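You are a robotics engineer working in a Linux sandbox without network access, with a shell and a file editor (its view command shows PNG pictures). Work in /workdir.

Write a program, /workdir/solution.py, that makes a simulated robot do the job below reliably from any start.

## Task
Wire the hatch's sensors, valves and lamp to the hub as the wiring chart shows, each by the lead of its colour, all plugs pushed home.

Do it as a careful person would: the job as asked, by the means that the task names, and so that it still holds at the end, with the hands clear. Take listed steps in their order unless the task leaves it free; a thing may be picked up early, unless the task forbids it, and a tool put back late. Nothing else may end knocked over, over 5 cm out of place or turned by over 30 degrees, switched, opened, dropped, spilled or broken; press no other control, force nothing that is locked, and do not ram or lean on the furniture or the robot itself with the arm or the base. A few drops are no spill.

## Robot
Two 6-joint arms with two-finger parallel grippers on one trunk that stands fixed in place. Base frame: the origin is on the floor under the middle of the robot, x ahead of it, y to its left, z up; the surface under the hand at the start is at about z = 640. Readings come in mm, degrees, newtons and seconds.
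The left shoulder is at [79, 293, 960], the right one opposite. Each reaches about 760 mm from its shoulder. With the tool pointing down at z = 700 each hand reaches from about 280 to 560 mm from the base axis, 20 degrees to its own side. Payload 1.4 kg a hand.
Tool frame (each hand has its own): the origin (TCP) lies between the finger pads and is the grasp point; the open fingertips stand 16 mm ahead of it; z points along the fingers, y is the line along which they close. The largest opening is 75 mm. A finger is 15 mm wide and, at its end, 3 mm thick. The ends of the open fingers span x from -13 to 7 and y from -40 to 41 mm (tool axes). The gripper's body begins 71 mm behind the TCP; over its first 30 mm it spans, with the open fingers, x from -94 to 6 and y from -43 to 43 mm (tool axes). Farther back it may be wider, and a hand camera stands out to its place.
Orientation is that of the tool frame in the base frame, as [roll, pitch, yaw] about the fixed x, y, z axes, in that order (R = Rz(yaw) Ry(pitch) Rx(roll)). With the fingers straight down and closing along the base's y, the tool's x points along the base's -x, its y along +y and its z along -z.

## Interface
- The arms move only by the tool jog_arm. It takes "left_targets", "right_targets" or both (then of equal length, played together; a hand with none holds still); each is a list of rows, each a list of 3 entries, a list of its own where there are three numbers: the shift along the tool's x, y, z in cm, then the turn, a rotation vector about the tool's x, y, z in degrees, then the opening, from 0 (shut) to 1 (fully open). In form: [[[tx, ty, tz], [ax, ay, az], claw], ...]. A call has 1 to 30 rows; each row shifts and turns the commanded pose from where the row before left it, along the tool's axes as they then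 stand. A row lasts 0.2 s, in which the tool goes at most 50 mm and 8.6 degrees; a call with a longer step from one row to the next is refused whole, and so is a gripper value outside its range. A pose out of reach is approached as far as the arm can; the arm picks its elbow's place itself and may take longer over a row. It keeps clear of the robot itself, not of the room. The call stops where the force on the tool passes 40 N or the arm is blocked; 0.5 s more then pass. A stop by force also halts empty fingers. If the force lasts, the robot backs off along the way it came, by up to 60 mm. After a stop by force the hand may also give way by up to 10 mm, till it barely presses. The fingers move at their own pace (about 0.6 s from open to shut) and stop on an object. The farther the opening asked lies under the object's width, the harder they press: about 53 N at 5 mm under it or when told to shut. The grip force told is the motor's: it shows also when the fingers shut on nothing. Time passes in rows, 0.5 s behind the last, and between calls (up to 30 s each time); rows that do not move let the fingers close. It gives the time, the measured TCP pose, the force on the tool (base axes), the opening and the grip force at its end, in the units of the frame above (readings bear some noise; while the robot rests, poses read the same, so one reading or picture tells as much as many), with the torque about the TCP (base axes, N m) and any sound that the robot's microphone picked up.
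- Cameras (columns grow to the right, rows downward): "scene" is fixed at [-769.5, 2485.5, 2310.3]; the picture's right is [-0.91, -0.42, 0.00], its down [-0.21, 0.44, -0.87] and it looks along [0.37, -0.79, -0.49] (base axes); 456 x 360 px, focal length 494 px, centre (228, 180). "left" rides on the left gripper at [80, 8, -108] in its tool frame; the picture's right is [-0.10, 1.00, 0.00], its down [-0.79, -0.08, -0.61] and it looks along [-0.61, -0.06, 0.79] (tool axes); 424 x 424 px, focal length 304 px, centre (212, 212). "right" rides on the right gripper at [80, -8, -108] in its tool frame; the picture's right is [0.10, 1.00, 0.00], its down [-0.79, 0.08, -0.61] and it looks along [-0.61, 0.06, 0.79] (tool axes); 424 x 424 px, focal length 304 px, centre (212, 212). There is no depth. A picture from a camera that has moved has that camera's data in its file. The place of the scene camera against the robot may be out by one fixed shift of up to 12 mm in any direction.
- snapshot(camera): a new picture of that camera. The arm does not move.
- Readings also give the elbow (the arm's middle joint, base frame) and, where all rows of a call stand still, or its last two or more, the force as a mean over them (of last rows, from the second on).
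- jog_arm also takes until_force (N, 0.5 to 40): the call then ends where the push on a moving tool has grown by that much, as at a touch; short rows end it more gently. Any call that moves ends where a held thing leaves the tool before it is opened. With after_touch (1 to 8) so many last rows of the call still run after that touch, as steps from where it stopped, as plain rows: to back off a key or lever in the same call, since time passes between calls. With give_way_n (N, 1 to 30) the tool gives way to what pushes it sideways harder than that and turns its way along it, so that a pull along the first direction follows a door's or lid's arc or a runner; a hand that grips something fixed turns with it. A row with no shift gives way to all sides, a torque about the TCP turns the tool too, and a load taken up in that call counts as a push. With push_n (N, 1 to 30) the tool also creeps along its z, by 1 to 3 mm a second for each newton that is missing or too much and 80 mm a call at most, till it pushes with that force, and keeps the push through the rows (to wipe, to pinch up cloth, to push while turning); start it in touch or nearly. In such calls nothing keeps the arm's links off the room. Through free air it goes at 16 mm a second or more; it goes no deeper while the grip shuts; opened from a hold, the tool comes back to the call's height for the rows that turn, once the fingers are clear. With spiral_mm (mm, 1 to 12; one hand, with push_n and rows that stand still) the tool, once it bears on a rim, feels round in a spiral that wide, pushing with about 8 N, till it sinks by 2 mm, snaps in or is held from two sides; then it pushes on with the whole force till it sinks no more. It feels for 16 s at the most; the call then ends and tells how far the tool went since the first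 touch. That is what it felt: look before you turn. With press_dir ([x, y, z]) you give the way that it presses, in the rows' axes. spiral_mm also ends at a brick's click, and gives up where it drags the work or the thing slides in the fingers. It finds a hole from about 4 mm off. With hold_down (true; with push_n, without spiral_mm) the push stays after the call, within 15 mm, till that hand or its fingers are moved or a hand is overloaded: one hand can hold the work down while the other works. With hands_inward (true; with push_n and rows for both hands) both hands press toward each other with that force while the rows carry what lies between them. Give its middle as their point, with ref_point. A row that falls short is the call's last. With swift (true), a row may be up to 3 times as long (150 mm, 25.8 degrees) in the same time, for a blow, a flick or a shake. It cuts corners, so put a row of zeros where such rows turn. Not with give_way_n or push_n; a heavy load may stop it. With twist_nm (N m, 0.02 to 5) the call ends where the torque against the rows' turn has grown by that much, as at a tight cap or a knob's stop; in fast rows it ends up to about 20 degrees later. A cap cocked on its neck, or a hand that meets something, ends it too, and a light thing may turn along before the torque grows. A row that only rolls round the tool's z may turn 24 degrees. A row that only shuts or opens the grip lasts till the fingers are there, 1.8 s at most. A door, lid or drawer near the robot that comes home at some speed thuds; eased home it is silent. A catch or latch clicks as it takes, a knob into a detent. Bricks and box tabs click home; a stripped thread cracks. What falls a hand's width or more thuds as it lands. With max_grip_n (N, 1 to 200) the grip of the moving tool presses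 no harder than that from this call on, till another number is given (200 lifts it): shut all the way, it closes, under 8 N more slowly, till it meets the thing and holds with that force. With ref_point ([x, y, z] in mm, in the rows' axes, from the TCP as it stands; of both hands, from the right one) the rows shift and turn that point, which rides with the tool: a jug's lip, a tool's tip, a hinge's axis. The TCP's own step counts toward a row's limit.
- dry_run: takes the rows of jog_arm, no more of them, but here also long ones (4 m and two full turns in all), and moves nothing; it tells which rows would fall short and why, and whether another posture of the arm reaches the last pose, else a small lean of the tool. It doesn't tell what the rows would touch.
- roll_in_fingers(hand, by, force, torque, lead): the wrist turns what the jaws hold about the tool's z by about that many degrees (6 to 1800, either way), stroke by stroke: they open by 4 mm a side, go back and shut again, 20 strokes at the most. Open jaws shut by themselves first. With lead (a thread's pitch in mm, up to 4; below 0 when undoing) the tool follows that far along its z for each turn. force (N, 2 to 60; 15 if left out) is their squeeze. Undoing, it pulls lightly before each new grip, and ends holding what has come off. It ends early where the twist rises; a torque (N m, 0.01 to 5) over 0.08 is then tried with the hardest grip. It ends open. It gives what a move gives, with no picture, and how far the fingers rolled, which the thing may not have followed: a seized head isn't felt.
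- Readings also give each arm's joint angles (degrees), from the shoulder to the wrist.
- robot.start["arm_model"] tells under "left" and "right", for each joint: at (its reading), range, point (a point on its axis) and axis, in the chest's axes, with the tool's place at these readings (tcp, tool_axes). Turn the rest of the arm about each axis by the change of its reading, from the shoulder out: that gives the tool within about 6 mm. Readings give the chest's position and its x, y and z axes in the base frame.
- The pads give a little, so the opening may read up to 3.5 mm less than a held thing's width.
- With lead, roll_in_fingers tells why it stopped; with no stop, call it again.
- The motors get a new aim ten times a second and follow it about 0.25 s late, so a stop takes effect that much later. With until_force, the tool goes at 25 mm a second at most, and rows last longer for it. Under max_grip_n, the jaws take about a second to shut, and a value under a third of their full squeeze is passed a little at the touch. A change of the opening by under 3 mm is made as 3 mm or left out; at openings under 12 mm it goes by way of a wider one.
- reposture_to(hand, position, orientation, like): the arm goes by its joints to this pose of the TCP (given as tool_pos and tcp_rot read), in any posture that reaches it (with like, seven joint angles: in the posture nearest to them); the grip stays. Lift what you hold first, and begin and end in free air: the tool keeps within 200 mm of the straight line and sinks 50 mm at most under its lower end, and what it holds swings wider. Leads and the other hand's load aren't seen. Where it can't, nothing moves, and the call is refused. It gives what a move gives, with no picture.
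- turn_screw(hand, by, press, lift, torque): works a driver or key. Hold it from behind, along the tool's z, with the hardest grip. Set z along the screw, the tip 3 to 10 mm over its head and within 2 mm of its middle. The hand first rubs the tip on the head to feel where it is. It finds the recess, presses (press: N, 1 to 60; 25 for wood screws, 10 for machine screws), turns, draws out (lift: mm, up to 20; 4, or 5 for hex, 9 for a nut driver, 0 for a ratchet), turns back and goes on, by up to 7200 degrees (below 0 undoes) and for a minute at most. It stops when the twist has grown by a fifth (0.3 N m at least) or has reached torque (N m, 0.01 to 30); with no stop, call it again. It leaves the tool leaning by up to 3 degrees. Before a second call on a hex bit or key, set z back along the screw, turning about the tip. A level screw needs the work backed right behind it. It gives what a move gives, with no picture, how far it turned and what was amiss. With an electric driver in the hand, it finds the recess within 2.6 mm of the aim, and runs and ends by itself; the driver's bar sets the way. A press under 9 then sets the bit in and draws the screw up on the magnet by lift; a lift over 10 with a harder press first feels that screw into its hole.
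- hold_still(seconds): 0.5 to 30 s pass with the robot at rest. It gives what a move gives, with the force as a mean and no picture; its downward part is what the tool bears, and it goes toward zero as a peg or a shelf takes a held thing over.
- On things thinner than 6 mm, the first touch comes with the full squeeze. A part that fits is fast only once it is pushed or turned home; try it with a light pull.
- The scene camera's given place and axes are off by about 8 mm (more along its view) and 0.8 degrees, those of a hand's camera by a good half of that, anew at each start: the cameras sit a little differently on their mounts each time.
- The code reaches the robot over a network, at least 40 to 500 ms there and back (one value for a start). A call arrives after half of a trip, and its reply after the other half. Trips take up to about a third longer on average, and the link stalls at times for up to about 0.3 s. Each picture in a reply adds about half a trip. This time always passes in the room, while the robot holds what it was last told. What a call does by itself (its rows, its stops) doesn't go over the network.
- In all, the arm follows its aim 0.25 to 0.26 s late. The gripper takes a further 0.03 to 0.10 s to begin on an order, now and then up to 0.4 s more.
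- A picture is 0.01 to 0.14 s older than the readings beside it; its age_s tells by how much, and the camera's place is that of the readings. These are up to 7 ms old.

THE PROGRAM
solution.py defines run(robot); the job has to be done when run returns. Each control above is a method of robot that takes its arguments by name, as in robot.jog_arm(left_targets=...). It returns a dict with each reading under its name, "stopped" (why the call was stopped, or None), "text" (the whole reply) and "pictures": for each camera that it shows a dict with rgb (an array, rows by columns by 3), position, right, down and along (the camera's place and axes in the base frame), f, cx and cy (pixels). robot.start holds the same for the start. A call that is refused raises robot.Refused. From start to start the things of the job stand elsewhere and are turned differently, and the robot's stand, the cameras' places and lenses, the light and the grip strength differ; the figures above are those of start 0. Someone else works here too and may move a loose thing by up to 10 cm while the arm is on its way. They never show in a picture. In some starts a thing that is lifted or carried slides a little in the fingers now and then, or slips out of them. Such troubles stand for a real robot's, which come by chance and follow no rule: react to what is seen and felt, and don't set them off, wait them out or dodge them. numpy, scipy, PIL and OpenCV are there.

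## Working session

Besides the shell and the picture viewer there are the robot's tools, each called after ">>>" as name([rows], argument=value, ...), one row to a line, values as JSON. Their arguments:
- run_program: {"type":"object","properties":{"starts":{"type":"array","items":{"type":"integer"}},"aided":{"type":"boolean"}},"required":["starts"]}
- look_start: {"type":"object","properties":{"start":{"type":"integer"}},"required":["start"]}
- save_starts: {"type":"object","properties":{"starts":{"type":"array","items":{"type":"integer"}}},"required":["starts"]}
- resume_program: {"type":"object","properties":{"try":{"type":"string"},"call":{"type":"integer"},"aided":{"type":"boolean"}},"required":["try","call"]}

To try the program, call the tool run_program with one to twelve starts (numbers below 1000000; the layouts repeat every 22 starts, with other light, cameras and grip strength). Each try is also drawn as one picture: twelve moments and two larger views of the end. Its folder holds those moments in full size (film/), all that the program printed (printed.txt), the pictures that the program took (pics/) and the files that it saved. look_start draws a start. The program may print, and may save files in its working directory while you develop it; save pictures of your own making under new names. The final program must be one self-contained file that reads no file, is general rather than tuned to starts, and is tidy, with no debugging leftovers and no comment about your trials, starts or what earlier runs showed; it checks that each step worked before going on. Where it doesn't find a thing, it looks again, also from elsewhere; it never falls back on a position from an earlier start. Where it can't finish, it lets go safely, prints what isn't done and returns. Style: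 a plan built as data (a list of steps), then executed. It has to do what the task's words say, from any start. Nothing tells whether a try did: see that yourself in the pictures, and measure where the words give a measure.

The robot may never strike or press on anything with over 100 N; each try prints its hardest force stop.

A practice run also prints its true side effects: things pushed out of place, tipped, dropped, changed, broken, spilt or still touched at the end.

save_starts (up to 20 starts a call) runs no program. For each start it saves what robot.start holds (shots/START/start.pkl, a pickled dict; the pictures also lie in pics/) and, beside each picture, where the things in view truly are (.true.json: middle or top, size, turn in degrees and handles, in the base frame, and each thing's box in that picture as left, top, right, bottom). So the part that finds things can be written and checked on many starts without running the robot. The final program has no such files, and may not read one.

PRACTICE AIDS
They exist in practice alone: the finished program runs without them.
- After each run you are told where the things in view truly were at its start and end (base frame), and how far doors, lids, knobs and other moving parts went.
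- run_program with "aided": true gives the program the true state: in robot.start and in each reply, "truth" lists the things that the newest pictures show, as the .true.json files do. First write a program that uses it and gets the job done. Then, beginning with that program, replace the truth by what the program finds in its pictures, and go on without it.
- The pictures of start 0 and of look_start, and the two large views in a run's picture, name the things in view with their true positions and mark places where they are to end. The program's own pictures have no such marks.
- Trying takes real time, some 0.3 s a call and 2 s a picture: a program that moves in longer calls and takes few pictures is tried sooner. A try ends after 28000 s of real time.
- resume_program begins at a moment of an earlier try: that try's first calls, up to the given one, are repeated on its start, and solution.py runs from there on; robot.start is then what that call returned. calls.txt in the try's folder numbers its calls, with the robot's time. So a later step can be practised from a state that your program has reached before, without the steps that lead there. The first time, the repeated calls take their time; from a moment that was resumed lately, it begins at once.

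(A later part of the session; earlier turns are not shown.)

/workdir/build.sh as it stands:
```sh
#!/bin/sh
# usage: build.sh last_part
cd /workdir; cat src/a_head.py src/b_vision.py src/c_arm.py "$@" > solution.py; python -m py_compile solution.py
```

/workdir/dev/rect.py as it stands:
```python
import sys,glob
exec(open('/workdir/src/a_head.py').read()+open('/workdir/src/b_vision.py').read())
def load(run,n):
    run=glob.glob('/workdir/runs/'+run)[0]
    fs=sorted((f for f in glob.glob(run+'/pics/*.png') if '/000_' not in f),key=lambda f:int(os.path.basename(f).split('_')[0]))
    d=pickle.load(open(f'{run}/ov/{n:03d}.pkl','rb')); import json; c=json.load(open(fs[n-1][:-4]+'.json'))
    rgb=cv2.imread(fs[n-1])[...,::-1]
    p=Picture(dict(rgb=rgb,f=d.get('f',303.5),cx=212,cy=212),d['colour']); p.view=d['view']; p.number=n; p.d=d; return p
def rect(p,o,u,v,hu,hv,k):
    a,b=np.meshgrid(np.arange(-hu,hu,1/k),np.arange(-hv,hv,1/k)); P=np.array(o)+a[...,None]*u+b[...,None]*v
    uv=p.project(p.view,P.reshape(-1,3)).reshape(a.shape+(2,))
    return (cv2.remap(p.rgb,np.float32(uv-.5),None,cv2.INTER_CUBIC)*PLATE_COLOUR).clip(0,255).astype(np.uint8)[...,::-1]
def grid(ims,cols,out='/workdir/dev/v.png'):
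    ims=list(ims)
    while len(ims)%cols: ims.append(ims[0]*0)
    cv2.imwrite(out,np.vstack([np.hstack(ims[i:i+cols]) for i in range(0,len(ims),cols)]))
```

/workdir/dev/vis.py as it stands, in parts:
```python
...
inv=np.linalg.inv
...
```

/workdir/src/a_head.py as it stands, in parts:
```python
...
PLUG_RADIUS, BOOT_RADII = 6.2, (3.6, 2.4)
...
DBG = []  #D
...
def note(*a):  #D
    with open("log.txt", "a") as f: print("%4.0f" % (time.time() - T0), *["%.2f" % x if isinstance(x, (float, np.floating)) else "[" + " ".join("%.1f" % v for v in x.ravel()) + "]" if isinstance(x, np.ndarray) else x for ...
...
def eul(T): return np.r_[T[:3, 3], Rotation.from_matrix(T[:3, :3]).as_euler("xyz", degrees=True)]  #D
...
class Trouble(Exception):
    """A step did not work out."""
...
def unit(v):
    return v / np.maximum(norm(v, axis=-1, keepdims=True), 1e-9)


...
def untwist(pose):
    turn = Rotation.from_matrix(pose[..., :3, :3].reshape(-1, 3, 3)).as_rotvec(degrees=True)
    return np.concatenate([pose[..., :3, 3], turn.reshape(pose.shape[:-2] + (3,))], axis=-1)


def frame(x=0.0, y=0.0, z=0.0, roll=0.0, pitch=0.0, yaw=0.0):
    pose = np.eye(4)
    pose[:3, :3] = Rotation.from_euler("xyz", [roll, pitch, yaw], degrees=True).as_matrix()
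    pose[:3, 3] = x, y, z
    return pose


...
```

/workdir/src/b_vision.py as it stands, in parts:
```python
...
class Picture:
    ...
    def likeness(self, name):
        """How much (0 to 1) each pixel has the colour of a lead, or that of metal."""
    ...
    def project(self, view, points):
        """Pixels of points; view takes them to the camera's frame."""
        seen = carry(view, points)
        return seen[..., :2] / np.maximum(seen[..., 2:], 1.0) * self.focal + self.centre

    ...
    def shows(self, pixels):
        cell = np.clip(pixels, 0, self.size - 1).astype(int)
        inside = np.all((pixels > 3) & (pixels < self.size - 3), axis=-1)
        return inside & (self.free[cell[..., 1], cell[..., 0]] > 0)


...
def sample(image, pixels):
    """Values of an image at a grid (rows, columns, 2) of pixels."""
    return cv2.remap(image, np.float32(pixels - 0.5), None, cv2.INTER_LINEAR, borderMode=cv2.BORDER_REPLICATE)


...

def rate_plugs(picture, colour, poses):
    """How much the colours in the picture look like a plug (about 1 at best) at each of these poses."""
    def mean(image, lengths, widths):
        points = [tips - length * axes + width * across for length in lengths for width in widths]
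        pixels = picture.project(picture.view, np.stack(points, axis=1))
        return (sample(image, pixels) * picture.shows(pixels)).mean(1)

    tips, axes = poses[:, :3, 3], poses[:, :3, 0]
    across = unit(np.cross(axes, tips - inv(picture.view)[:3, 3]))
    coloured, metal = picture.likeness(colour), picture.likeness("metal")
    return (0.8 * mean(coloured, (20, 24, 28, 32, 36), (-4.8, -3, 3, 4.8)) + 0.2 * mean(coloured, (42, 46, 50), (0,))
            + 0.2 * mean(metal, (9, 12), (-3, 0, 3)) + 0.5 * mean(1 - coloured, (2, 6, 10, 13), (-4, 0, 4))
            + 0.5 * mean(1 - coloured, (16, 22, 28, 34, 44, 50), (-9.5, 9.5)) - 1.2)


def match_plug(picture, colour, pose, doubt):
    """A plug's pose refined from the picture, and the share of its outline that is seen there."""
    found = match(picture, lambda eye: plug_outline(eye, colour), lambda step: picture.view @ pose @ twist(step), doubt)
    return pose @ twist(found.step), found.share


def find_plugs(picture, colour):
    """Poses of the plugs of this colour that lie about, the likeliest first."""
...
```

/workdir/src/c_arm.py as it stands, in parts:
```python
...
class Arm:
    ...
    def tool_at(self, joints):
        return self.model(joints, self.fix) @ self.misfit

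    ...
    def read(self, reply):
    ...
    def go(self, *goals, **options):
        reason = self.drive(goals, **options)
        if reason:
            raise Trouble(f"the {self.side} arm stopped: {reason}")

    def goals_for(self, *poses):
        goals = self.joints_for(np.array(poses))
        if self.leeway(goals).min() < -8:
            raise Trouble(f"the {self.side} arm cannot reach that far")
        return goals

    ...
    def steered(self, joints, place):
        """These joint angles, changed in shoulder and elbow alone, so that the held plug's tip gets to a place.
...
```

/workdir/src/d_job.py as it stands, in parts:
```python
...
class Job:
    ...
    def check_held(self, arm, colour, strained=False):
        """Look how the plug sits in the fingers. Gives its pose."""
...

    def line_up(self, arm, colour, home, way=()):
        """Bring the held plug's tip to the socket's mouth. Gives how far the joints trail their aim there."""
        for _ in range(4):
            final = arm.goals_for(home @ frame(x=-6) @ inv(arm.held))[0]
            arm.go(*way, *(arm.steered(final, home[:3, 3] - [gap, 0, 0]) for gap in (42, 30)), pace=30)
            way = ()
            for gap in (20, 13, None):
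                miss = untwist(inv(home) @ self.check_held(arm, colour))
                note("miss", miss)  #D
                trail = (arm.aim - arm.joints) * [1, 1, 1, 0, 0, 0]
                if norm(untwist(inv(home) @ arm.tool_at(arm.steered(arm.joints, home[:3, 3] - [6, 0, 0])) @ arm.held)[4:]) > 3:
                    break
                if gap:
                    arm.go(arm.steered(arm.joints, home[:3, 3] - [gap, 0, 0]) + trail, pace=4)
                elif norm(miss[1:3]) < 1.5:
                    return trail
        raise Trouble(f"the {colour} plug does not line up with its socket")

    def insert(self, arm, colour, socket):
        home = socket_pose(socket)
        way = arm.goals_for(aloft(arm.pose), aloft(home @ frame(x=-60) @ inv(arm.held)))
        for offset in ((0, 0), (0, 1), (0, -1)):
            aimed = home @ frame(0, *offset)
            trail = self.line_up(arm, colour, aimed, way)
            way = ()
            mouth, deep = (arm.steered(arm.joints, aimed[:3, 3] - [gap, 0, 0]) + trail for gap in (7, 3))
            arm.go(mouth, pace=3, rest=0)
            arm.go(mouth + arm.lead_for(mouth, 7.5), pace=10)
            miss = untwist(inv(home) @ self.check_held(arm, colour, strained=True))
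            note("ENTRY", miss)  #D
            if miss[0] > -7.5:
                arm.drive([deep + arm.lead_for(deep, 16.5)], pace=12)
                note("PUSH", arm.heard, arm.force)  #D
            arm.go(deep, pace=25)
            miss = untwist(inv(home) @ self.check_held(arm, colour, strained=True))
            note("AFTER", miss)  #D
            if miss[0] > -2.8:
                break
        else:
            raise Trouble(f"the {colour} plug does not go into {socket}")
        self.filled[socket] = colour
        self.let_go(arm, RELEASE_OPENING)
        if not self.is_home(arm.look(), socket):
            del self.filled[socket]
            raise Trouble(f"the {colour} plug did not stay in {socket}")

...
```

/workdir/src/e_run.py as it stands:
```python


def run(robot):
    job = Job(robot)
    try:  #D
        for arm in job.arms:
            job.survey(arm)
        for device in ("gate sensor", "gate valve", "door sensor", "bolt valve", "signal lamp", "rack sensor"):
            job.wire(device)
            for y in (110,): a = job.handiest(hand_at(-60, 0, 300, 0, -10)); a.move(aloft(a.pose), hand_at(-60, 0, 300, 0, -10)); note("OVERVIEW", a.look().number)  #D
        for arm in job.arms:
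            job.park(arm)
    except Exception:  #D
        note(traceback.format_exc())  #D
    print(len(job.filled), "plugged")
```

```bash
cd /workdir && cat > dev/t4.py <<'E'
exec(open('/workdir/dev/rect.py').read())
for run,ns in (('007_start1',(23,24,29,31,53,68,70,72)),):
    for n in ns:
        p=load(run,n)
        P=find_plugs(p,'orange')
        print(n,[(round(float(s),2),eul(q)[[0,1,5]],round(float(rate_plugs(p,'orange',q[None])[0]),2)) for s,q in DBG])
E
python dev/t4.py; python - <<'E'
import re
s=open('/workdir/src/b_vision.py').read()
old=s[s.index('def rate_plugs'):s.index('def match_plug')]
new='''def rate_plugs(picture, colour, poses):
    """How much the colours in the picture look like a plug (about 1 at best) at each of these poses."""
    def mean(image, lengths, widths, radius=PLUG_RADIUS):
        points = [tips - length * axes + width * across + np.sqrt(max(radius ** 2 - width ** 2, 0)) * facing
                  for length in lengths for width in widths]
        pixels = picture.project(picture.view, np.stack(points, axis=1))
        return (sample(image, pixels) * picture.shows(pixels)).mean(1)

    tips, axes = poses[:, :3, 3], poses[:, :3, 0]
    across = unit(np.cross(axes, tips - inv(picture.view)[:3, 3]))
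    facing = np.cross(axes, across)
    coloured, metal = picture.likeness(colour), picture.likeness("metal")
    return (0.8 * mean(coloured, (20, 24, 28, 32, 36), (-4.8, -3, 3, 4.8)) + 0.2 * mean(coloured, (42, 46, 50), (0,), 0)
            + 0.2 * mean(metal, (9, 12), (-3, 0, 3)) + 0.5 * mean(1 - coloured, (2, 6, 10, 13), (-4, 0, 4))
            + 0.5 * mean(1 - coloured, (16, 22, 28, 34, 44, 50), (-9.5, 9.5)) - 1.2)


'''
open('/workdir/src/b_vision.py','w').write(s.replace(old,new))
E
python dev/t4.py
```

```text
23 [(0.71, array([  36.5, -281.5,  -80.7]), 0.71)]
24 [(0.36, array([  26.7, -227.3,  100.3]), 0.44)]
29 [(0.36, array([  26.6, -227.3,  100.1]), 0.45)]
31 [(0.36, array([  26.7, -227.2,   99.9]), 0.45)]
53 [(0.62, array([  36.1, -281.5,  -80.3]), 0.62)]
68 [(0.39, array([ -12.8,   83.0, -175.4]), 0.47)]
70 [(0.32, array([ -13.6,   82.1, -174.3]), 0.42)]
72 [(0.32, array([ -13.7,   82.1, -174.2]), 0.41)]
23 [(0.96, array([  36.5, -281.5,  -80.6]), 0.96)]
24 [(0.95, array([  36.2, -281.4,  -80.5]), 0.95)]
29 [(0.96, array([  36.1, -281.4,  -80.3]), 0.96)]
31 [(0.96, array([  36.1, -281.4,  -80.4]), 0.96)]
53 [(0.95, array([  36.1, -281.4,  -80.3]), 0.95)]
68 [(0.9, array([41.5, 87.5,  5.0]), 0.9)]
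70 [(0.92, array([40.8, 87.4,  5.3]), 0.92)]
72 [(0.9, array([40.9, 87.4,  5.4]), 0.9)]
```

```bash
cd /workdir && python dev/t3.py 2>&1 | head -20; python - <<'E'
s=open('/workdir/src/d_job.py').read()
old=s[s.index('    def line_up'):s.index('    def insert')]
new='''    def line_up(self, arm, colour, home, way=()):
        """Bring the held plug's tip to the socket's mouth. Gives how far the joints trail their aim there."""
        def tip_at(joints, gap):
            return arm.steered(joints, home[:3, 3] - [gap, 0, 0])

        for _ in range(4):
            final = arm.goals_for(home @ frame(x=-6) @ inv(arm.held))[0]
            arm.go(*way, tip_at(final, 40), pace=30, rest=0)
            arm.go(tip_at(final, 29), pace=4)
            way, trail = (), (arm.aim - arm.joints) * [1, 1, 1, 0, 0, 0]
            for gap in (20, 13, None):
                miss = untwist(inv(home) @ self.check_held(arm, colour))
                note("miss", miss)  #D
                trail = 0.35 * trail + 0.65 * (arm.aim - arm.joints) * [1, 1, 1, 0, 0, 0]
                if norm(untwist(inv(home) @ arm.tool_at(tip_at(arm.joints, 6)) @ arm.held)[4:]) > 3:
                    break
                if gap:
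                    arm.go(tip_at(arm.joints, gap) + trail, pace=3)
                elif norm(miss[1:3]) < 3:
                    return trail
        raise Trouble(f"the {colour} plug does not line up with its socket")

'''
s=s.replace(old,new).replace("for gap in (7, 3))","for gap in (6, 3))").replace("if miss[0] > -7.5:","if miss[0] > -8:")
open('/workdir/src/d_job.py','w').write(s)
s=open('/workdir/src/e_run.py').read()
s="\n".join(l for l in s.split("\n") if "OVERVIEW" not in l)
open('/workdir/src/e_run.py','w').write(s)
E
./build.sh src/d_job.py src/e_run.py
```

```text
6 left 0.1 blue1 [-1.3 -1.5 -0.0] 0.63 True
10 right 0.2 orange-1 [-2.3  1.9  2.4] 0.56 False
222 [[-2.17 -1.49 -0.90  0.76  0.75  0.80  0.92]
 [-1.63 -0.55 -0.47  0.89  0.94  1.02  1.21]
 [-1.32 -0.12 -0.23  0.94  1.20  1.30  1.61]
 [-0.93  0.59 -0.03  0.96  1.34  1.47  1.88]
 [-0.15  1.56  0.31  0.98  1.45  1.58  2.05]]
yellow [1.22 1.18 0.37] [0.09 0.10 0.08]
orange [1.21 0.70 0.37] [0.09 0.08 0.08]
red [0.95 0.33 0.34] [0.07 0.05 0.06]
purple [0.70 0.46 1.20] [0.08 0.06 0.14]
blue [0.35 0.57 1.26] [0.05 0.07 0.14]
green [0.33 0.76 0.53] [0.05 0.07 0.06]
```

>>> run_program(starts=[1,8,5,9,11,12], aided=true)

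```text
start 1: the program ran to its end; ended at 688 s after 403 calls; force stops 0; side effects: none; picture: runs/010_start1/film.png
truly, at the start (base frame, mm): yellow lead middle [372.0, -66.0, 650.0]; yellow plug middle [381.0, 180.0, 654.0], turned 178.0 degrees; yellow plug middle [362.0, -313.0, 654.0], turned -179.0 degrees; green lead middle [267.0, 8.0, 650.0]; green plug middle [276.0, 254.0, 654.0], turned 179.0 degrees; green plug middle [257.0, -239.0, 654.0], turned 179.0 degrees; orange lead middle [444.0, -69.0, 650.0]; orange plug middle [453.0, 177.0, 654.0], turned 178.0 degrees; orange plug middle [434.0, -316.0, 654.0], turned -179.0 degrees; blue lead middle [339.0, 5.0, 650.0]; blue plug middle [348.0, 251.0, 654.0], turned -178.0 degrees; blue plug middle [329.0, -242.0, 654.0], turned 180.0 degrees; purple lead middle [411.0, 2.0, 650.0]; purple plug middle [420.0, 249.0, 654.0], turned 178.0 degrees; purple plug middle [401.0, -245.0, 654.0], turned -179.0 degrees; red lead middle [300.0, -64.0, 650.0]
truly, at the end (base frame, mm): yellow lead middle [395.0, 110.0, 661.0]; yellow plug middle [502.0, 14.0, 682.0], turned -91.0 degrees; green lead middle [384.0, 68.0, 664.0]; green plug middle [508.0, 183.0, 682.0], turned -88.0 degrees; green plug middle [499.0, -54.0, 682.0], turned -93.0 degrees; orange lead middle [410.0, 40.0, 677.0]; orange plug middle [503.0, 48.0, 682.0], turned -93.0 degrees; blue lead middle [367.0, -160.0, 661.0]; blue plug middle [496.0, -121.0, 681.0], turned -89.0 degrees; blue plug middle [494.0, -192.0, 682.0], turned 102.0 degrees; purple lead middle [385.0, -108.0, 660.0]; purple plug middle [500.0, -19.0, 682.0], turned -91.0 degrees; purple plug middle [491.0, -256.0, 682.0], turned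 -101.0 degrees; red lead middle [374.0, -199.0, 665.0]; red plug middle [498.0, -88.0, 681.0], turned 88.0 degrees; red plug middle [489.0, -321.0, 682.0], turned 90.0 degrees
12 plugged

start 8: the program ran to its end; ended at 494 s after 392 calls; force stops 0; side effects: none; picture: runs/010_start8/film.png
truly, at the start (base frame, mm): yellow lead middle [365.0, -51.0, 650.0]; yellow plug middle [365.0, 196.0, 654.0], turned -180.0 degrees; yellow plug middle [364.0, -297.0, 654.0], turned -177.0 degrees; green lead middle [257.0, 20.0, 650.0]; green plug middle [257.0, 266.0, 654.0], turned -179.0 degrees; green plug middle [256.0, -227.0, 654.0], turned -179.0 degrees; orange lead middle [437.0, -51.0, 650.0]; orange plug middle [437.0, 196.0, 654.0], turned -180.0 degrees; orange plug middle [436.0, -298.0, 654.0], turned -177.0 degrees; blue lead middle [329.0, 19.0, 650.0]; blue plug middle [329.0, 266.0, 654.0], turned -176.0 degrees; blue plug middle [328.0, -227.0, 654.0], turned -178.0 degrees; purple lead middle [401.0, 19.0, 650.0]; purple plug middle [401.0, 266.0, 654.0], turned -180.0 degrees; purple plug middle [400.0, -228.0, 654.0], turned -177.0 degrees; red lead middle [293.0, -51.0, 650.0]
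truly, at the end (base frame, mm): yellow lead middle [381.0, 127.0, 661.0]; yellow plug middle [491.0, 35.0, 682.0], turned -89.0 degrees; green lead middle [371.0, 87.0, 666.0]; green plug middle [491.0, -33.0, 682.0], turned -92.0 degrees; orange lead middle [365.0, 91.0, 662.0]; orange plug middle [490.0, 139.0, 682.0], turned 59.0 degrees; orange plug middle [491.0, 69.0, 682.0], turned -92.0 degrees; blue lead middle [362.0, -141.0, 663.0]; blue plug middle [491.0, -101.0, 682.0], turned -89.0 degrees; blue plug middle [491.0, -171.0, 682.0], turned -97.0 degrees; purple lead middle [379.0, -92.0, 660.0]; purple plug middle [491.0, 1.0, 682.0], turned -89.0 degrees; purple plug middle [491.0, -236.0, 682.0], turned -101.0 degrees; red lead middle [372.0, -182.0, 662.0]; red plug middle [491.0, -67.0, 682.0], turned 90.0 degrees; red plug middle [490.0, -301.0, 682.0], turned 91.0 degrees
12 plugged

start 5: the program ran to its end; ended at 574 s after 464 calls; force stops 0; side effects: none; picture: runs/010_start5/film.png
truly, at the start (base frame, mm): yellow lead middle [414.0, -219.0, 650.0]; yellow plug middle [420.0, 27.0, 654.0], turned 179.0 degrees; yellow plug middle [406.0, -466.0, 654.0], turned -179.0 degrees; green lead middle [308.0, -146.0, 650.0]; green plug middle [314.0, 100.0, 654.0], turned 179.0 degrees; green plug middle [300.0, -393.0, 654.0], turned 180.0 degrees; orange lead middle [486.0, -221.0, 650.0]; orange plug middle [492.0, 25.0, 654.0], turned 179.0 degrees; orange plug middle [478.0, -468.0, 654.0], turned -179.0 degrees; blue lead middle [380.0, -148.0, 650.0]; blue plug middle [386.0, 98.0, 654.0], turned -178.0 degrees; blue plug middle [372.0, -395.0, 654.0], turned -179.0 degrees; purple lead middle [451.0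, -150.0, 650.0]; purple plug middle [458.0, 96.0, 654.0], turned 179.0 degrees; purple plug middle [444.0, -397.0, 654.0], turned -179.0 degrees; red lead middle [342.0, -217.0, 650.0]
truly, at the end (base frame, mm): yellow lead middle [438.0, -45.0, 661.0]; yellow plug middle [548.0, 97.0, 682.0], turned 59.0 degrees; yellow plug middle [536.0, -139.0, 681.0], turned -87.0 degrees; green lead middle [423.0, -81.0, 667.0]; green plug middle [547.0, 32.0, 682.0], turned 42.0 degrees; green plug middle [540.0, -204.0, 682.0], turned -166.0 degrees; orange lead middle [426.0, -103.0, 665.0]; orange plug middle [543.0, -33.0, 682.0], turned -79.0 degrees; orange plug middle [543.0, -103.0, 682.0], turned -93.0 degrees; blue lead middle [409.0, -309.0, 663.0]; blue plug middle [539.0, -273.0, 682.0], turned -91.0 degrees; purple lead middle [422.0, -273.0, 660.0]; purple plug middle [541.0, -170.0, 682.0], turned -89.0 degrees; purple plug middle [535.0, -407.0, 682.0], turned -132.0 degrees; red lead middle [420.0, -341.0, 662.0]; red plug middle [539.0, -239.0, 682.0], turned 87.0 degrees
11 plugged

start 9: the program ran to its end; ended at 695 s after 477 calls; force stops 0; side effects: none; picture: runs/010_start9/film.png
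truly, at the start (base frame, mm): yellow lead middle [399.0, 81.0, 650.0]; yellow plug middle [383.0, 327.0, 654.0], turned -176.0 degrees; yellow plug middle [414.0, -166.0, 654.0], turned -174.0 degrees; green lead middle [287.0, 144.0, 650.0]; green plug middle [302.0, -103.0, 654.0], turned -175.0 degrees; orange lead middle [471.0, 85.0, 650.0]; orange plug middle [455.0, 331.0, 654.0], turned -176.0 degrees; orange plug middle [486.0, -161.0, 654.0], turned -174.0 degrees; blue lead middle [359.0, 148.0, 650.0]; blue plug middle [343.0, 394.0, 654.0], turned -173.0 degrees; blue plug middle [374.0, -98.0, 654.0], turned -174.0 degrees; purple lead middle [431.0, 153.0, 650.0]; purple plug middle [415.0, 399.0, 654.0], turned -176.0 degrees; purple plug middle [446.0, -94.0, 654.0], turned -174.0 degrees; red lead middle [327.0, 76.0, 650.0]; red plug middle [311.0, 322.0, 654.0], turned 3.0 degrees
truly, at the end (base frame, mm): yellow lead middle [409.0, 255.0, 661.0]; yellow plug middle [515.0, 172.0, 682.0], turned -82.0 degrees; green lead middle [397.0, 219.0, 665.0]; green plug middle [524.0, 106.0, 682.0], turned -87.0 degrees; orange lead middle [391.0, 221.0, 661.0]; orange plug middle [518.0, 208.0, 682.0], turned -88.0 degrees; blue lead middle [402.0, -3.0, 662.0]; blue plug middle [528.0, 38.0, 682.0], turned 90.0 degrees; purple lead middle [410.0, 25.0, 660.0]; purple plug middle [517.0, 141.0, 681.0], turned 83.0 degrees; purple plug middle [537.0, -96.0, 682.0], turned 96.0 degrees; red lead middle [411.0, -54.0, 663.0]; red plug middle [522.0, 72.0, 681.0], turned -76.0 degrees; red plug middle [541.0, -161.0, 682.0], turned -90.0 degrees; hatch wiring plate middle [434.0, 118.0, 686.0], turned -86.0 degrees
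9 plugged

start 11: the program ran to its end; ended at 806 s after 489 calls; force stops 0; side effects: none; picture: runs/010_start11/film.png
truly, at the start (base frame, mm): yellow lead middle [412.0, -1.0, 650.0]; yellow plug middle [413.0, 246.0, 654.0], turned 180.0 degrees; yellow plug middle [409.0, -247.0, 654.0], turned -178.0 degrees; green lead middle [304.0, 70.0, 650.0]; green plug middle [306.0, 317.0, 654.0], turned -180.0 degrees; green plug middle [301.0, -176.0, 654.0], turned -179.0 degrees; orange lead middle [484.0, -1.0, 650.0]; orange plug middle [485.0, 245.0, 654.0], turned 180.0 degrees; orange plug middle [481.0, -248.0, 654.0], turned -178.0 degrees; blue lead middle [376.0, 70.0, 650.0]; blue plug middle [378.0, 316.0, 654.0], turned -177.0 degrees; blue plug middle [373.0, -177.0, 654.0], turned -178.0 degrees; purple lead middle [448.0, 69.0, 650.0]; purple plug middle [450.0, 316.0, 654.0], turned 180.0 degrees; purple plug middle [445.0, -178.0, 654.0], turned -178.0 degrees; red lead middle [340.0, 0.0, 650.0]
truly, at the end (base frame, mm): yellow lead middle [432.0, 175.0, 660.0]; yellow plug middle [541.0, 318.0, 681.0], turned 87.0 degrees; yellow plug middle [539.0, 83.0, 682.0], turned 91.0 degrees; green lead middle [420.0, 138.0, 664.0]; green plug middle [538.0, 16.0, 681.0], turned -95.0 degrees; orange lead middle [412.0, 155.0, 661.0]; orange plug middle [539.0, 118.0, 682.0], turned -92.0 degrees; blue lead middle [408.0, -89.0, 663.0]; blue plug middle [538.0, -52.0, 682.0], turned -90.0 degrees; blue plug middle [537.0, -122.0, 682.0], turned -92.0 degrees; purple lead middle [422.0, -51.0, 660.0]; purple plug middle [538.0, 50.0, 682.0], turned -89.0 degrees; purple plug middle [536.0, -186.0, 681.0], turned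 -177.0 degrees; red lead middle [427.0, -109.0, 664.0]; red plug middle [538.0, -18.0, 682.0], turned -92.0 degrees; red plug middle [536.0, -252.0, 682.0], turned -94.0 degrees
12 plugged

start 12: the program ran to its end; ended at 595 s after 452 calls; force stops 0; side effects: none; picture: runs/010_start12/film.png
truly, at the start (base frame, mm): yellow lead middle [416.0, -139.0, 650.0]; yellow plug middle [418.0, 107.0, 654.0], turned 180.0 degrees; yellow plug middle [413.0, -386.0, 654.0], turned -178.0 degrees; green lead middle [309.0, -68.0, 650.0]; green plug middle [311.0, 178.0, 654.0], turned -180.0 degrees; green plug middle [305.0, -315.0, 654.0], turned -179.0 degrees; orange lead middle [488.0, -140.0, 650.0]; orange plug middle [490.0, 107.0, 654.0], turned 180.0 degrees; orange plug middle [485.0, -387.0, 654.0], turned -178.0 degrees; blue lead middle [381.0, -69.0, 650.0]; blue plug middle [383.0, 178.0, 654.0], turned -177.0 degrees; blue plug middle [377.0, -316.0, 654.0], turned -178.0 degrees; purple lead middle [453.0, -70.0, 650.0]; purple plug middle [455.0, 177.0, 654.0], turned 180.0 degrees; purple plug middle [449.0, -317.0, 654.0], turned -178.0 degrees; red lead middle [344.0, -139.0, 650.0]
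truly, at the end (base frame, mm): yellow lead middle [432.0, 36.0, 660.0]; yellow plug middle [540.0, 178.0, 681.0], turned -27.0 degrees; green lead middle [424.0, -6.0, 666.0]; green plug middle [545.0, 114.0, 682.0], turned 86.0 degrees; green plug middle [542.0, -123.0, 682.0], turned 103.0 degrees; orange lead middle [417.0, 6.0, 662.0]; orange plug middle [543.0, 49.0, 682.0], turned -88.0 degrees; orange plug middle [543.0, -21.0, 682.0], turned -93.0 degrees; blue lead middle [413.0, -231.0, 661.0]; blue plug middle [542.0, -191.0, 682.0], turned -90.0 degrees; blue plug middle [541.0, -261.0, 682.0], turned 103.0 degrees; purple lead middle [429.0, -183.0, 660.0]; purple plug middle [543.0, -88.0, 682.0], turned -89.0 degrees; red lead middle [422.0, -268.0, 664.0]; red plug middle [542.0, -157.0, 682.0], turned -61.0 degrees; red plug middle [539.0, -391.0, 682.0], turned 92.0 degrees
11 plugged
```

```bash
cd /workdir; cat > dev/ev.sh <<'E'
#!/bin/bash
# compact event list
for r in "$@"; do echo "== $r"; grep -E "CHOSE|RELAY|TROUBLE|ENTRY|PUSH|SEATED|SLID|Error|dry|seek|CHART|CHECK|NOTE" /workdir/runs/$r/log.txt | python3 -c "
import sys,re
out=''
for l in sys.stdin:
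    l=l.strip(); t,r=l.split(' ',1) if ' ' in l else ('',l)
    v=[re.findall(r'-?[\d.]+',x) for x in re.findall(r'\[(.*?)\]',r)]
    if r.startswith(('CHOSE','RELAY')):
        r=re.sub(r'\[(\S+) (\S+) (\S+) \S+ \S+ (\S+)\]',lambda m:'(%.0f,%.0f,%.0f|%.0f)'%tuple(map(float,m.groups())),r); out+='\n'+t+' '+r.replace('CHOSE ','').replace('hub port ','P').replace(' cost ',' c').replace(' turn ',' t')
    elif r.startswith('ENTRY'): out+=' E(%s,%s,%s)'%tuple(v[0][:3])
    elif r.startswith('PUSH'): out+=' snap' if 'snap' in r else ' nosnap'
    elif r.startswith('SEATED'): out+=' S%s'%v[0][0]+('' if float(r.split()[-1])>.7 else '?'+r.split()[-1])
    elif r.startswith('seek plate True') and int(t)<100: pass
    elif r.startswith('dry'): out+=' dry'
    else: out+=' <'+r[:150]+'>'
print(out[1:] if out[:1]=='\n' else out)"; done
E
chmod +x dev/ev.sh; dev/ev.sh 010_start{1,8,5,9,11,12}
```

```text
== 010_start1
49 orange gate sensor left (36,235,6|89) t-10 c3.33 E(-7.8,-0.2,-0.2) snap S-1.0
127 orange P1 right (35,-305,6|-90) t0 c10.00
133 orange P1 right (36,-281,6|-81) t0 c10.00 E(-6.7,0.2,0.3) snap S-1.1
220 purple gate valve right (-1,-236,6|-89) t5 c0.83 E(-6.6,0.2,0.4) snap S0.3
312 purple P3 left (-1,306,6|90) t0 c10.31
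326 purple P3 right (3,226,6|82) t0 c10.00 E(-7.5,-0.1,1.2) snap S0.1
433 yellow door sensor left (-33,235,6|78) t-5 c0.83 E(-6.2,-0.1,0.4) snap S-0.5
520 yellow P2 right (-36,-303,6|-86) t0 c10.00
533 yellow P2 left (-46,-159,6|-86) t0 c10.00 E(-7.1,0.2,0.9) snap S-0.4
608 blue bolt valve right (-72,-235,6|-90) t10 c3.33 E(-6.5,0.4,-0.7) snap S-0.7
718 blue P6 left (-73,306,6|90) t-5 c14.80
725 blue P6 right (-77,275,6|87) t0 c10.00 E(-6.6,0.2,0.6) snap S-0.2
819 red signal lamp right (-110,-306,6|-90) t0 c0.00 E(-6.5,0.1,-0.0) nosnap S-0.4
945 red P5 right (-109,237,6|90) t0 c10.00
969 red P5 right (-110,133,6|88) t0 c10.00 <SLID> <SLID> E(-12.2,-0.8,1.1) E(-11.6,-1.3,0.6) E(-14.2,-0.8,-3.5) <TROUBLE the red plug does not go into hub port 5>
1291 red P5 left (46,-50,6|8) t0 c10.00 E(-7.9,0.1,0.2) nosnap S-1.3
1355 green rack sensor left (-145,307,6|90) t-10 c5.51 E(-6.4,-0.2,0.2) snap S-0.6?0.70
1447 green P4 left (-146,-236,6|-90) t0 c10.00
1452 green P4 left (-149,-199,6|-100) t0 c10.00 E(-7.1,0.1,0.8) snap S-0.5
== 010_start8
36 orange gate sensor left (34,236,6|90) t-5 c2.68 E(-6.8,-0.4,0.5) snap S-0.1
97 orange P1 right (35,-305,6|-90) t0 c10.00
102 orange P1 right (36,-281,6|-80) t0 c10.00 E(-7.2,0.2,0.7) snap S-0.1
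170 purple gate valve right (-1,-235,6|-90) t5 c0.83 E(-7.7,0.5,0.2) snap S-0.0
244 purple P3 left (-1,306,6|91) t0 c10.00
256 purple P3 right (3,226,6|83) t0 c10.00 <SLID> E(-6.8,-0.1,1.5) nosnap E(-6.7,-0.1,1.5) snap S0.8
372 yellow door sensor left (-32,234,6|77) t0 c0.00 E(-5.9,-0.2,0.1) snap S0.1
448 yellow P2 right (-36,-301,6|-86) t0 c10.00
459 yellow P2 left (-42,-158,6|-85) t0 c10.00 E(-7.2,0.2,0.9) snap S0.1
530 blue bolt valve right (-72,-235,6|-89) t10 c3.33 E(-6.7,0.4,0.1) snap S-0.2
583 blue P6 left (-73,306,6|90) t-5 c20.30
589 blue P6 right (-75,277,6|86) t0 c10.00 E(-6.5,0.2,0.9) snap S-0.0
687 red signal lamp right (-109,-306,6|-90) t0 c0.00 E(-5.6,0.2,0.0) snap S-0.4
760 red P5 right (-106,236,6|90) t0 c10.00
775 red P5 right (-110,136,6|89) t0 c10.00 E(-5.8,0.2,0.9) snap S0.7
884 green rack sensor left (-144,304,6|90) t-10 c3.33 E(-6.3,-0.3,-0.3) nosnap E(-7.9,0.0,0.1) nosnap E(-8.0,0.4,-1.7) snap S-0.5
1092 green P4 left (-145,-236,6|-90) t0 c10.00
1106 green P4 left (-148,-191,6|-98) t0 c10.00 E(-5.6,0.2,0.5) snap S-0.2
== 010_start5
38 orange gate sensor right (36,235,6|90) t0 c0.00 E(-7.0,0.0,0.5) nosnap S-0.0
94 orange P1 right (36,-305,6|-90) t0 c10.00
99 orange P1 right (36,-283,6|-84) t0 c10.00 E(-7.2,0.1,0.9) snap S-0.4
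167 purple gate valve right (-1,-235,6|-90) t0 c0.00 E(-6.0,0.2,0.0) snap S-0.3
238 purple P3 right (0,304,6|88) t0 c10.00
251 purple P3 right (3,230,6|82) t0 c10.00 E(-7.4,-0.1,0.7) snap S-0.2
324 yellow door sensor left (-32,234,6|77) t-10 c7.32 E(-6.8,-0.1,-0.5) snap S-1.3
404 yellow P2 right (-36,-301,6|-86) t0 c10.00
415 yellow P2 right (-50,-158,6|-88) t0 c10.00 E(-8.1,0.1,0.9) E(-7.8,-0.0,0.8) nosnap E(-10.3,0.9,-1.3) <TROUBLE the yellow plug does not go into hub port 2>
578 yellow P2 right (46,64,6|44) t0 c10.00
581 yellow P2 right (48,60,6|26) t0 c10.00 <SLID> E(-5.7,0.1,1.0) nosnap S-2.9?0.60 <TROUBLE the yellow plug did not stay in hub port 2> <TROUBLE no hand can get at the yellow plug> <TROUBLE no hand can get at the yellow plug> <TROUBLE no hand can get at the yellow plug> <TROUBLE no hand can get at the yellow plug> <TROUBLE no hand can get at the yellow plug> <TROUBLE no hand can get at the yellow plug> <TROUBLE no hand can get at the yellow plug> <TROUBLE no hand can get at the yellow plug> <TROUBLE no hand can get at the yellow plug>
704 blue bolt valve right (-71,-235,6|-89) t0 c0.00 E(-6.7,0.1,-0.3) snap S-0.4
778 blue P6 right (-72,306,6|87) t0 c10.00
783 blue P6 right (-76,277,6|87) t0 c10.00 E(-10.4,-0.4,-0.7) E(-7.6,-0.4,1.2) snap S0.3
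931 red signal lamp right (-109,-306,6|-90) t0 c0.00 E(-6.0,0.3,0.2) snap S0.1
1031 red P5 right (-109,237,6|90) t0 c10.00
1050 red P5 right (-109,135,6|90) t0 c10.00 E(-6.5,0.0,0.7) snap S-0.1
1211 green rack sensor right (-145,306,6|90) t0 c3.33 E(-5.1,0.3,-0.0) snap S-0.3
1301 green P4 right (-145,-236,6|-90) t0 c10.00
1336 green P4 right (-143,-162,6|-92) t0 c10.00 E(-7.1,0.3,0.1) snap S-0.3
== 010_start9
44 orange gate sensor left (36,235,6|89) t0 c0.00 E(-7.8,-0.3,0.2) snap S-0.2
122 RELAY orange right (34,-306,6|-90) t0 False to (-3,-286,6|-60) c7.24
132 orange P1 left (35,-283,6|-81) t10 c19.32 E(-7.4,-0.1,0.5) nosnap E(-5.4,-0.1,0.4) nosnap E(-6.4,-0.2,0.1) snap S-0.5
310 purple gate valve right (-1,-236,6|-91) t15 c9.56 E(-4.8,0.0,-0.2) snap S0.2
391 purple P3 left (-0,306,6|89) t0 c10.00
405 purple P3 left (-2,218,6|78) t0 c10.00 <SLID> E(-4.6,-0.5,0.1) nosnap S-5.8 <TROUBLE the purple plug did not stay in hub port 3> <TROUBLE no hand can get at the purple plug> <TROUBLE no hand can get at the purple plug> <TROUBLE no hand can get at the purple plug> <TROUBLE no hand can get at the purple plug> <TROUBLE no hand can get at the purple plug> <TROUBLE no hand can get at the purple plug> <TROUBLE no hand can get at the purple plug> <TROUBLE no hand can get at the purple plug> <TROUBLE no hand can get at the purple plug> <TROUBLE no hand can get at the purple plug> <TROUBLE no hand can get at the purple plug>
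522 yellow door sensor left (-33,234,6|77) t0 c0.00 E(-7.8,-0.0,-1.7) snap S-0.7
585 yellow P2 left (-36,-301,6|-86) t0 c10.00
598 yellow P2 left (-47,-157,6|-87) t0 c10.00 E(-10.3,1.1,-1.2) E(-8.3,0.3,0.8) E(-10.1,-0.5,-1.1) <TROUBLE the yellow plug does not go into hub port 2>
801 yellow P2 left (51,62,6|34) t0 c10.00
806 yellow P2 left (52,58,6|19) t0 c10.00 <SLID> E(-3.7,-0.1,0.2) nosnap S-4.1 <TROUBLE the yellow plug did not stay in hub port 2> <TROUBLE no hand can get at the yellow plug> <TROUBLE no hand can get at the yellow plug> <TROUBLE no hand can get at the yellow plug> <TROUBLE no hand can get at the yellow plug> <TROUBLE no hand can get at the yellow plug> <TROUBLE no hand can get at the yellow plug> <TROUBLE no hand can get at the yellow plug> <TROUBLE no hand can get at the yellow plug> <TROUBLE no hand can get at the yellow plug>
946 blue bolt valve left (-69,-235,6|-89) t0 c0.00 E(-7.3,0.1,0.2) snap S-0.6
1053 blue P6 left (-69,305,6|86) t0 c10.00
1060 blue P6 left (-72,274,6|86) t0 c10.00 E(-6.0,0.0,-0.0) snap S-0.7
1169 red signal lamp right (-112,-304,6|-90) t15 c7.95 E(-6.0,0.3,-0.7) snap S-0.4
1272 red P5 left (-108,235,6|77) t0 c10.00
1281 red P5 left (-123,144,6|94) t-15 c23.27 E(-4.7,-0.2,1.3) nosnap S-6.0 <TROUBLE the red plug did not stay in hub port 5> <TROUBLE no hand can get at the red plug> <TROUBLE no hand can get at the red plug> <TROUBLE no hand can get at the red plug> <TROUBLE no hand can get at the red plug> <TROUBLE no hand can get at the red plug> <TROUBLE no hand can get at the red plug> <TROUBLE no hand can get at the red plug> <TROUBLE no hand can get at the red plug> <TROUBLE no hand can get at the red plug> <TROUBLE no hand can get at the red plug> <TROUBLE no hand can get at the red plug>
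1370 green rack sensor left (-144,306,6|89) t0 c0.00 E(-6.8,-0.4,-0.7) nosnap E(-7.9,-0.3,-0.4) nosnap E(-6.4,-0.4,-0.6) snap S-0.7
1586 green P4 left (-144,-235,6|-90) t0 c10.00
1593 green P4 left (-148,-193,6|-100) t0 c10.00 E(-7.4,0.1,1.0) snap S-0.3
== 010_start11
49 orange gate sensor left (36,235,6|90) t0 c0.00 E(-5.9,-0.1,0.4) snap S-0.3
130 RELAY orange right (34,-306,6|-90) t0 True to (-57,-226,6|-60) c15.12
140 RELAY orange right (36,-282,6|-80) t0 True to (-39,-206,6|-60) c12.70
183 orange P1 left (-41,-208,6|-60) t0 c10.00 E(-9.2,0.2,-0.4) E(-7.2,0.1,1.4) snap S0.5
323 purple gate valve right (-0,-236,6|-90) t5 c3.13 E(-6.0,0.5,-0.3) nosnap E(-6.5,0.4,0.0) nosnap S-0.5
465 purple P3 left (-0,306,6|90) t0 c10.00
476 purple P3 left (-4,221,6|78) t0 c10.00 E(-6.3,0.2,0.5) snap S-0.4
553 yellow door sensor left (-33,235,6|85) t0 c0.00 E(-7.1,0.3,0.0) nosnap E(-7.7,0.3,0.2) nosnap S-0.9
695 RELAY yellow right (-35,-303,6|-91) t0 False to (-57,-226,6|-60) c11.13
711 yellow P2 left (-37,-154,6|-85) t0 c10.00 E(-6.5,0.1,0.2) snap S-0.8
794 blue bolt valve right (-76,-236,6|-91) t15 c7.50 E(-7.9,-0.0,1.2) snap E(-8.6,-0.1,1.1) E(-11.4,0.7,-0.7) <TROUBLE the blue plug does not go into bolt valve>
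1041 blue bolt valve right (46,-158,6|-2) t0 c0.00 E(-4.8,0.1,1.0) snap S1.1
1141 RELAY blue left (-76,306,6|91) t0 True to (-75,186,6|60) c15.08
1153 RELAY blue left (-74,275,6|86) t0 True to (-75,186,6|60) c11.47
1210 blue P6 right (-74,188,6|58) t0 c10.00 E(-4.2,0.3,0.5) snap S0.6
1301 red signal lamp right (-111,-305,6|-90) t5 c0.83 E(-6.9,0.1,0.0) snap S-0.5
1376 red P5 left (-111,238,6|90) t-5 c15.35
1388 red P5 right (-116,146,6|94) t0 c10.00 E(-5.2,0.2,1.0) snap S0.8
1507 green rack sensor left (-144,306,6|90) t0 c0.00 E(-5.7,-0.3,-0.2) nosnap E(-6.5,-0.2,-0.1) nosnap <SLID> E(-6.2,-0.0,1.1) snap S-1.0
1716 green P4 left (-145,-236,6|-90) t0 c10.00
1723 green P4 left (-150,-190,6|-99) t0 c10.00 E(-5.6,0.1,0.3) snap S-1.0
== 010_start12
41 orange gate sensor left (35,236,6|90) t-15 c8.61 E(-6.6,-0.5,0.1) snap S-0.2
112 orange P1 right (35,-305,6|-90) t0 c10.00
117 orange P1 right (37,-282,6|-80) t0 c10.00 E(-6.6,0.0,0.7) snap S-0.2
190 purple gate valve right (1,-236,6|-89) t0 c0.00 E(-7.4,0.3,0.3) nosnap E(-7.7,0.3,0.5) nosnap E(-5.7,0.2,0.4) snap S-0.3
344 RELAY purple left (-1,306,6|90) t0 False to (-3,266,6|60) c6.95
356 purple P3 right (-1,224,6|79) t0 c10.00 E(-7.8,0.6,-1.4) snap S-0.4
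441 yellow door sensor left (-33,234,6|80) t-10 c3.78 E(-5.7,-0.2,-0.1) nosnap S-5.4 <TROUBLE the yellow plug did not stay in door sensor>
517 yellow P2 right (-36,-302,6|-87) t0 c10.00
527 yellow P2 right (-42,-158,6|-86) t0 c10.00 E(-7.8,-0.1,0.5) snap S-0.4 <TROUBLE no hand can get at the yellow plug> <TROUBLE no hand can get at the yellow plug> <TROUBLE no hand can get at the yellow plug> <TROUBLE no hand can get at the yellow plug> <TROUBLE no hand can get at the yellow plug> <TROUBLE no hand can get at the yellow plug> <TROUBLE no hand can get at the yellow plug> <TROUBLE no hand can get at the yellow plug> <TROUBLE no hand can get at the yellow plug> <TROUBLE no hand can get at the yellow plug> <TROUBLE no hand can get at the yellow plug>
617 blue bolt valve right (-71,-235,6|-89) t0 c0.00 E(-6.2,0.3,0.6) snap S0.2
719 blue P6 right (-72,307,6|87) t0 c10.00
723 blue P6 right (-78,276,6|86) t0 c10.00 E(-7.3,-0.0,1.1) snap S0.3
797 red signal lamp right (-109,-305,6|-90) t0 c0.00 E(-5.4,-0.0,-0.4) snap S-0.5
895 red P5 right (-107,236,6|84) t0 c10.00
916 red P5 right (-117,146,6|97) t0 c10.00 <SLID> E(-5.6,-0.0,1.2) nosnap E(-5.7,0.0,1.3) nosnap E(-8.1,0.4,-4.2) <TROUBLE the red plug does not go into hub port 5>
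1211 red P5 right (40,-52,6|1) t0 c10.00 E(-4.5,0.3,0.1) snap S-0.6
1286 green P4 right (-145,-236,6|-89) t0 c10.00 E(-6.3,0.3,0.1) snap S-0.6
1353 green rack sensor left (-144,305,6|90) t-20 c16.27
1357 green rack sensor left (-140,318,6|78) t-10 c3.33 <SLID> E(-4.1,-0.0,-0.0) snap S0.4
```

View /workdir/runs/010_start1/film.png

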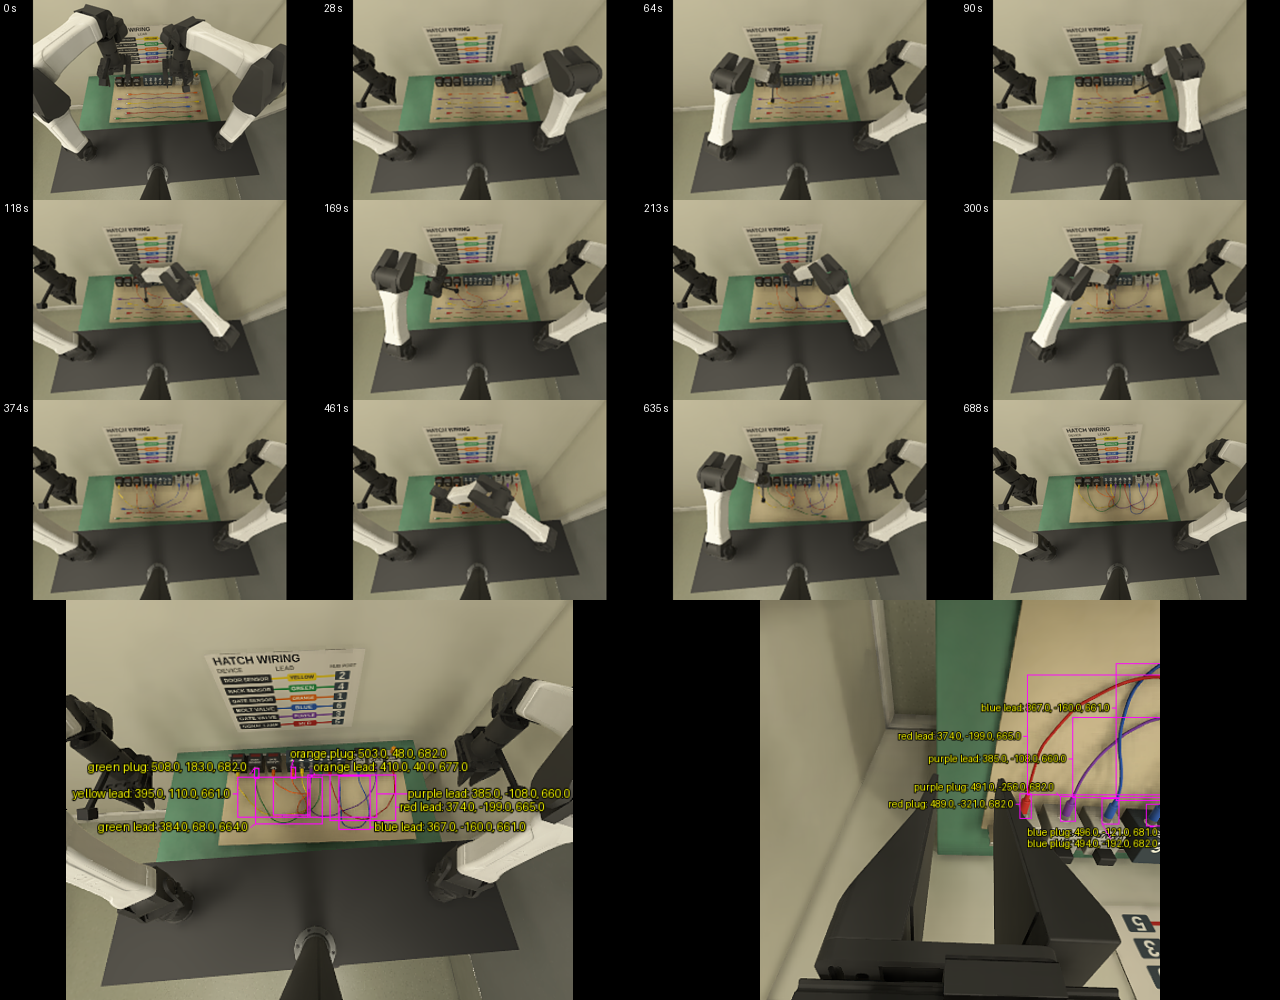

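```bash
cd /workdir && cat > dev/lg.sh <<'E'
#!/bin/bash
# lg.sh run t0 t1 : compact log
awk -v a=$2 -v b=$3 '$1>=a && $1<=b' /workdir/runs/$1/log.txt | sed -E 's/^ *//; s/ +/ /g; s/ t [0-9.]+ at/ at/; s/(left|right) step \[[^]]*\] share//; s/-0\.0/0/g; s/ 0\.0/ 0/g' | python3 -c "
import sys,re
o=''
for l in sys.stdin:
    t,r=l.strip().split(' ',1)
    if r.startswith('jog'):
        r=re.sub(r' q \[.*?\]',lambda m:' q['+' '.join('%.0f'%float(x) for x in m.group(0)[4:-1].split())+']',r); o+='\n'+t+' '+r[4:].replace('right','R').replace('left','L')
    else: o+=('\n      ' if r.startswith('pic') else ' | ')+r
print(o)"
E
chmod +x dev/lg.sh; dev/lg.sh 010_start1 969 1130
```

```text
 | CHOSE red hub port 5 right [-109.8 133.2 6.2 0 0 88.3] turn 0 cost 10.00
974 273 R 18 at [-111.7 95.6 68.3 -0.1 -29.2 87.7] q[54 46 107 1 76 -30] lag [-1.7 6.2 -1.8 -9.5 -8.7 -5.8] F [-1.4 -1.7 1.3] w 27.70 00
      pic 100  1.00 n 33
978 275 R 4 at [-111.3 97.7 29.7 0 -30.2 88.3] q[54 52 106 -5 74 -31] lag [-0.7 6.9 -5.4 -5.5 -7.6 -5.8] F [-1.2 -2.1 1.9] w 27.70 0.10
      pic 101  0.96 n 23 | plug [-110.3 133.9 6.2 0 0 88.3] 0.95 hand [-1.0 0.6 13.8 0.1 -0.1 0.1]
983 277 R 4 at [-110.9 98.4 15.5 0 -30.1 88.4] q[54 55 106 -7 74 -31] lag [0.3 6.1 -4.8 -5.5 -6.0 -4.6] F [-1.5 -1.7 2.1] w 27.70 00
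      pic 102  0.95 n 19 | plug [-110.3 135.8 6.2 0 0 88.5] 0.95 hand [-0.9 -0.3 0.3 0 -0.3 0]
991 279 R 2 at [-109.1 101.1 16.6 -0.4 -30.8 88.8] q[54 55 105 -8 74 -31] lag [0.9 5.4 -3.7 -0.3 -5.2 -3.2] F [-1.7 -1.9 2.5] w 10.90 60.00
1023 280 R 19 at [41.5 -34.9 52.3 2.8 -28.9 3.0] q[33 50 104 -0 103 26] lag [-4.8 9.7 -4.7 27.5 31.2 3.6] F [-1.0 2.0 0.7] w 10.90 59.90
1036 281 R 5 at [54.2 -35.5 50.5 3.0 -29.5 1.9] q[32 52 101 0 103 26] lag [-3.2 4.9 1.8 23.1 29.5 3.4] F [-2.1 1.2 1.7] w 10.90 60.00
      pic 103  0.95 n 88 | held [0.9 0.3 0 0 -0.2 0] 0.80 wide [-0.5 -0.1 0.6 0 -0.9 -0.1] 0.80 | miss [-24.6 20.3 7.5 2.9 0.5 3.1]
1067 283 R 6 at [54.6 -56.3 42.5 1.8 -27.2 0.2] q[30 52 101 2 103 26] lag [-0.6 4.3 3.7 -14.9 2.0 4.8] F [-2.7 -1.4 1.6] w 11.20 59.90
      pic 104  0.92 n 91 | held [1.0 0.8 -0.1 0 0 0.1] 0.25 wide [5.1 -3.8 10.6 0.2 -6.1 -3.3] 0.65 | SLID | miss [-18.5 -9.5 7.1 1.2 -3.2 -2.4]
1076 285 R 2 at [37.5 -49.4 42.1 -0.6 -22.7 5.4] q[31 53 99 8 102 24] lag [0.4 5.4 -4.6 14.2 -0.6 -0.4] F [-3.2 -1.8 1.0] w 11.60 59.80
1084 286 R 5 at [45.6 -49.7 41.2 -0.7 -22.3 5.2] q[31 54 96 10 102 24] lag [-0.3 2.7 3.2 -3.5 1.3 2.4] F [-2.5 -1.0 1.7] w 11.60 59.80
      pic 105  0.96 n 75 | held [6.2 -3.2 10.6 0.2 -6.2 -3.6] 0.65 wide [0.7 -0.3 0.1 0 -1.2 -0.8] 0.70 | miss [-28.0 1.1 3.0 -0.8 1.3 1.4]
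1095 288 R 5 at [51.4 -51.5 36.8 -0.5 -22.6 5.1] q[30 56 95 10 101 23] lag [-0.2 2.6 0.9 0.2 1.6 4.6] F [-2.8 -1.2 1.7] w 11.60 60.20
      pic 106  0.97 n 74 | held [6.1 -3.1 10.6 0.2 -6.2 -3.5] 0.68 wide [0.6 -0.3 0.2 0 -1.2 -0.8] 0.70 | miss [-21.2 0 -0.8 -0.7 1.2 1.5]
1107 290 R 5 at [57.4 -52.0 37.3 -0.5 -22.5 5.0] q[30 56 93 11 101 23] lag [0 2.5 3.9 -9.1 2.3 3.8] F [-2.7 -1.4 1.7] w 11.60 60.00
      pic 107  0.99 n 71 | held [6.2 -3.1 11.0 0.2 -6.4 -3.3] 0.70 wide [0.4 -0.3 0.8 0 -2.5 -1.0] 0.70 | miss [-15.4 -0.7 -0.4 -0.6 1.1 1.5]
1116 292 R 3 at [58.5 -52.7 36.6 -0.7 -21.5 5.2] q[29 57 92 13 101 22] lag [-2.7 4.7 1.1 -18.8 3.2 2.7] F [-7.9 -2.5 7.8] w 11.60 59.90
1126 293 R 7 at [64.2 -52.8 37.6 -0.2 -22.7 4.7] q[29 57 92 12 101 22] lag [-2.6 1.6 -4.7 -85.8 31.3 1.7] F [-12.1 -2.5 0.9] w 11.60 59.90
      pic 108  0.95 n 74 | held [6.2 -2.9 11.3 0.2 -6.5 -3.2] 0.50 wide [-0.1 -0.1 2.6 0 -5.4 -0.4] 0.72 | SLID | ENTRY [-12.2 -0.8 1.1 -0.4 -4.3 1.3]
```

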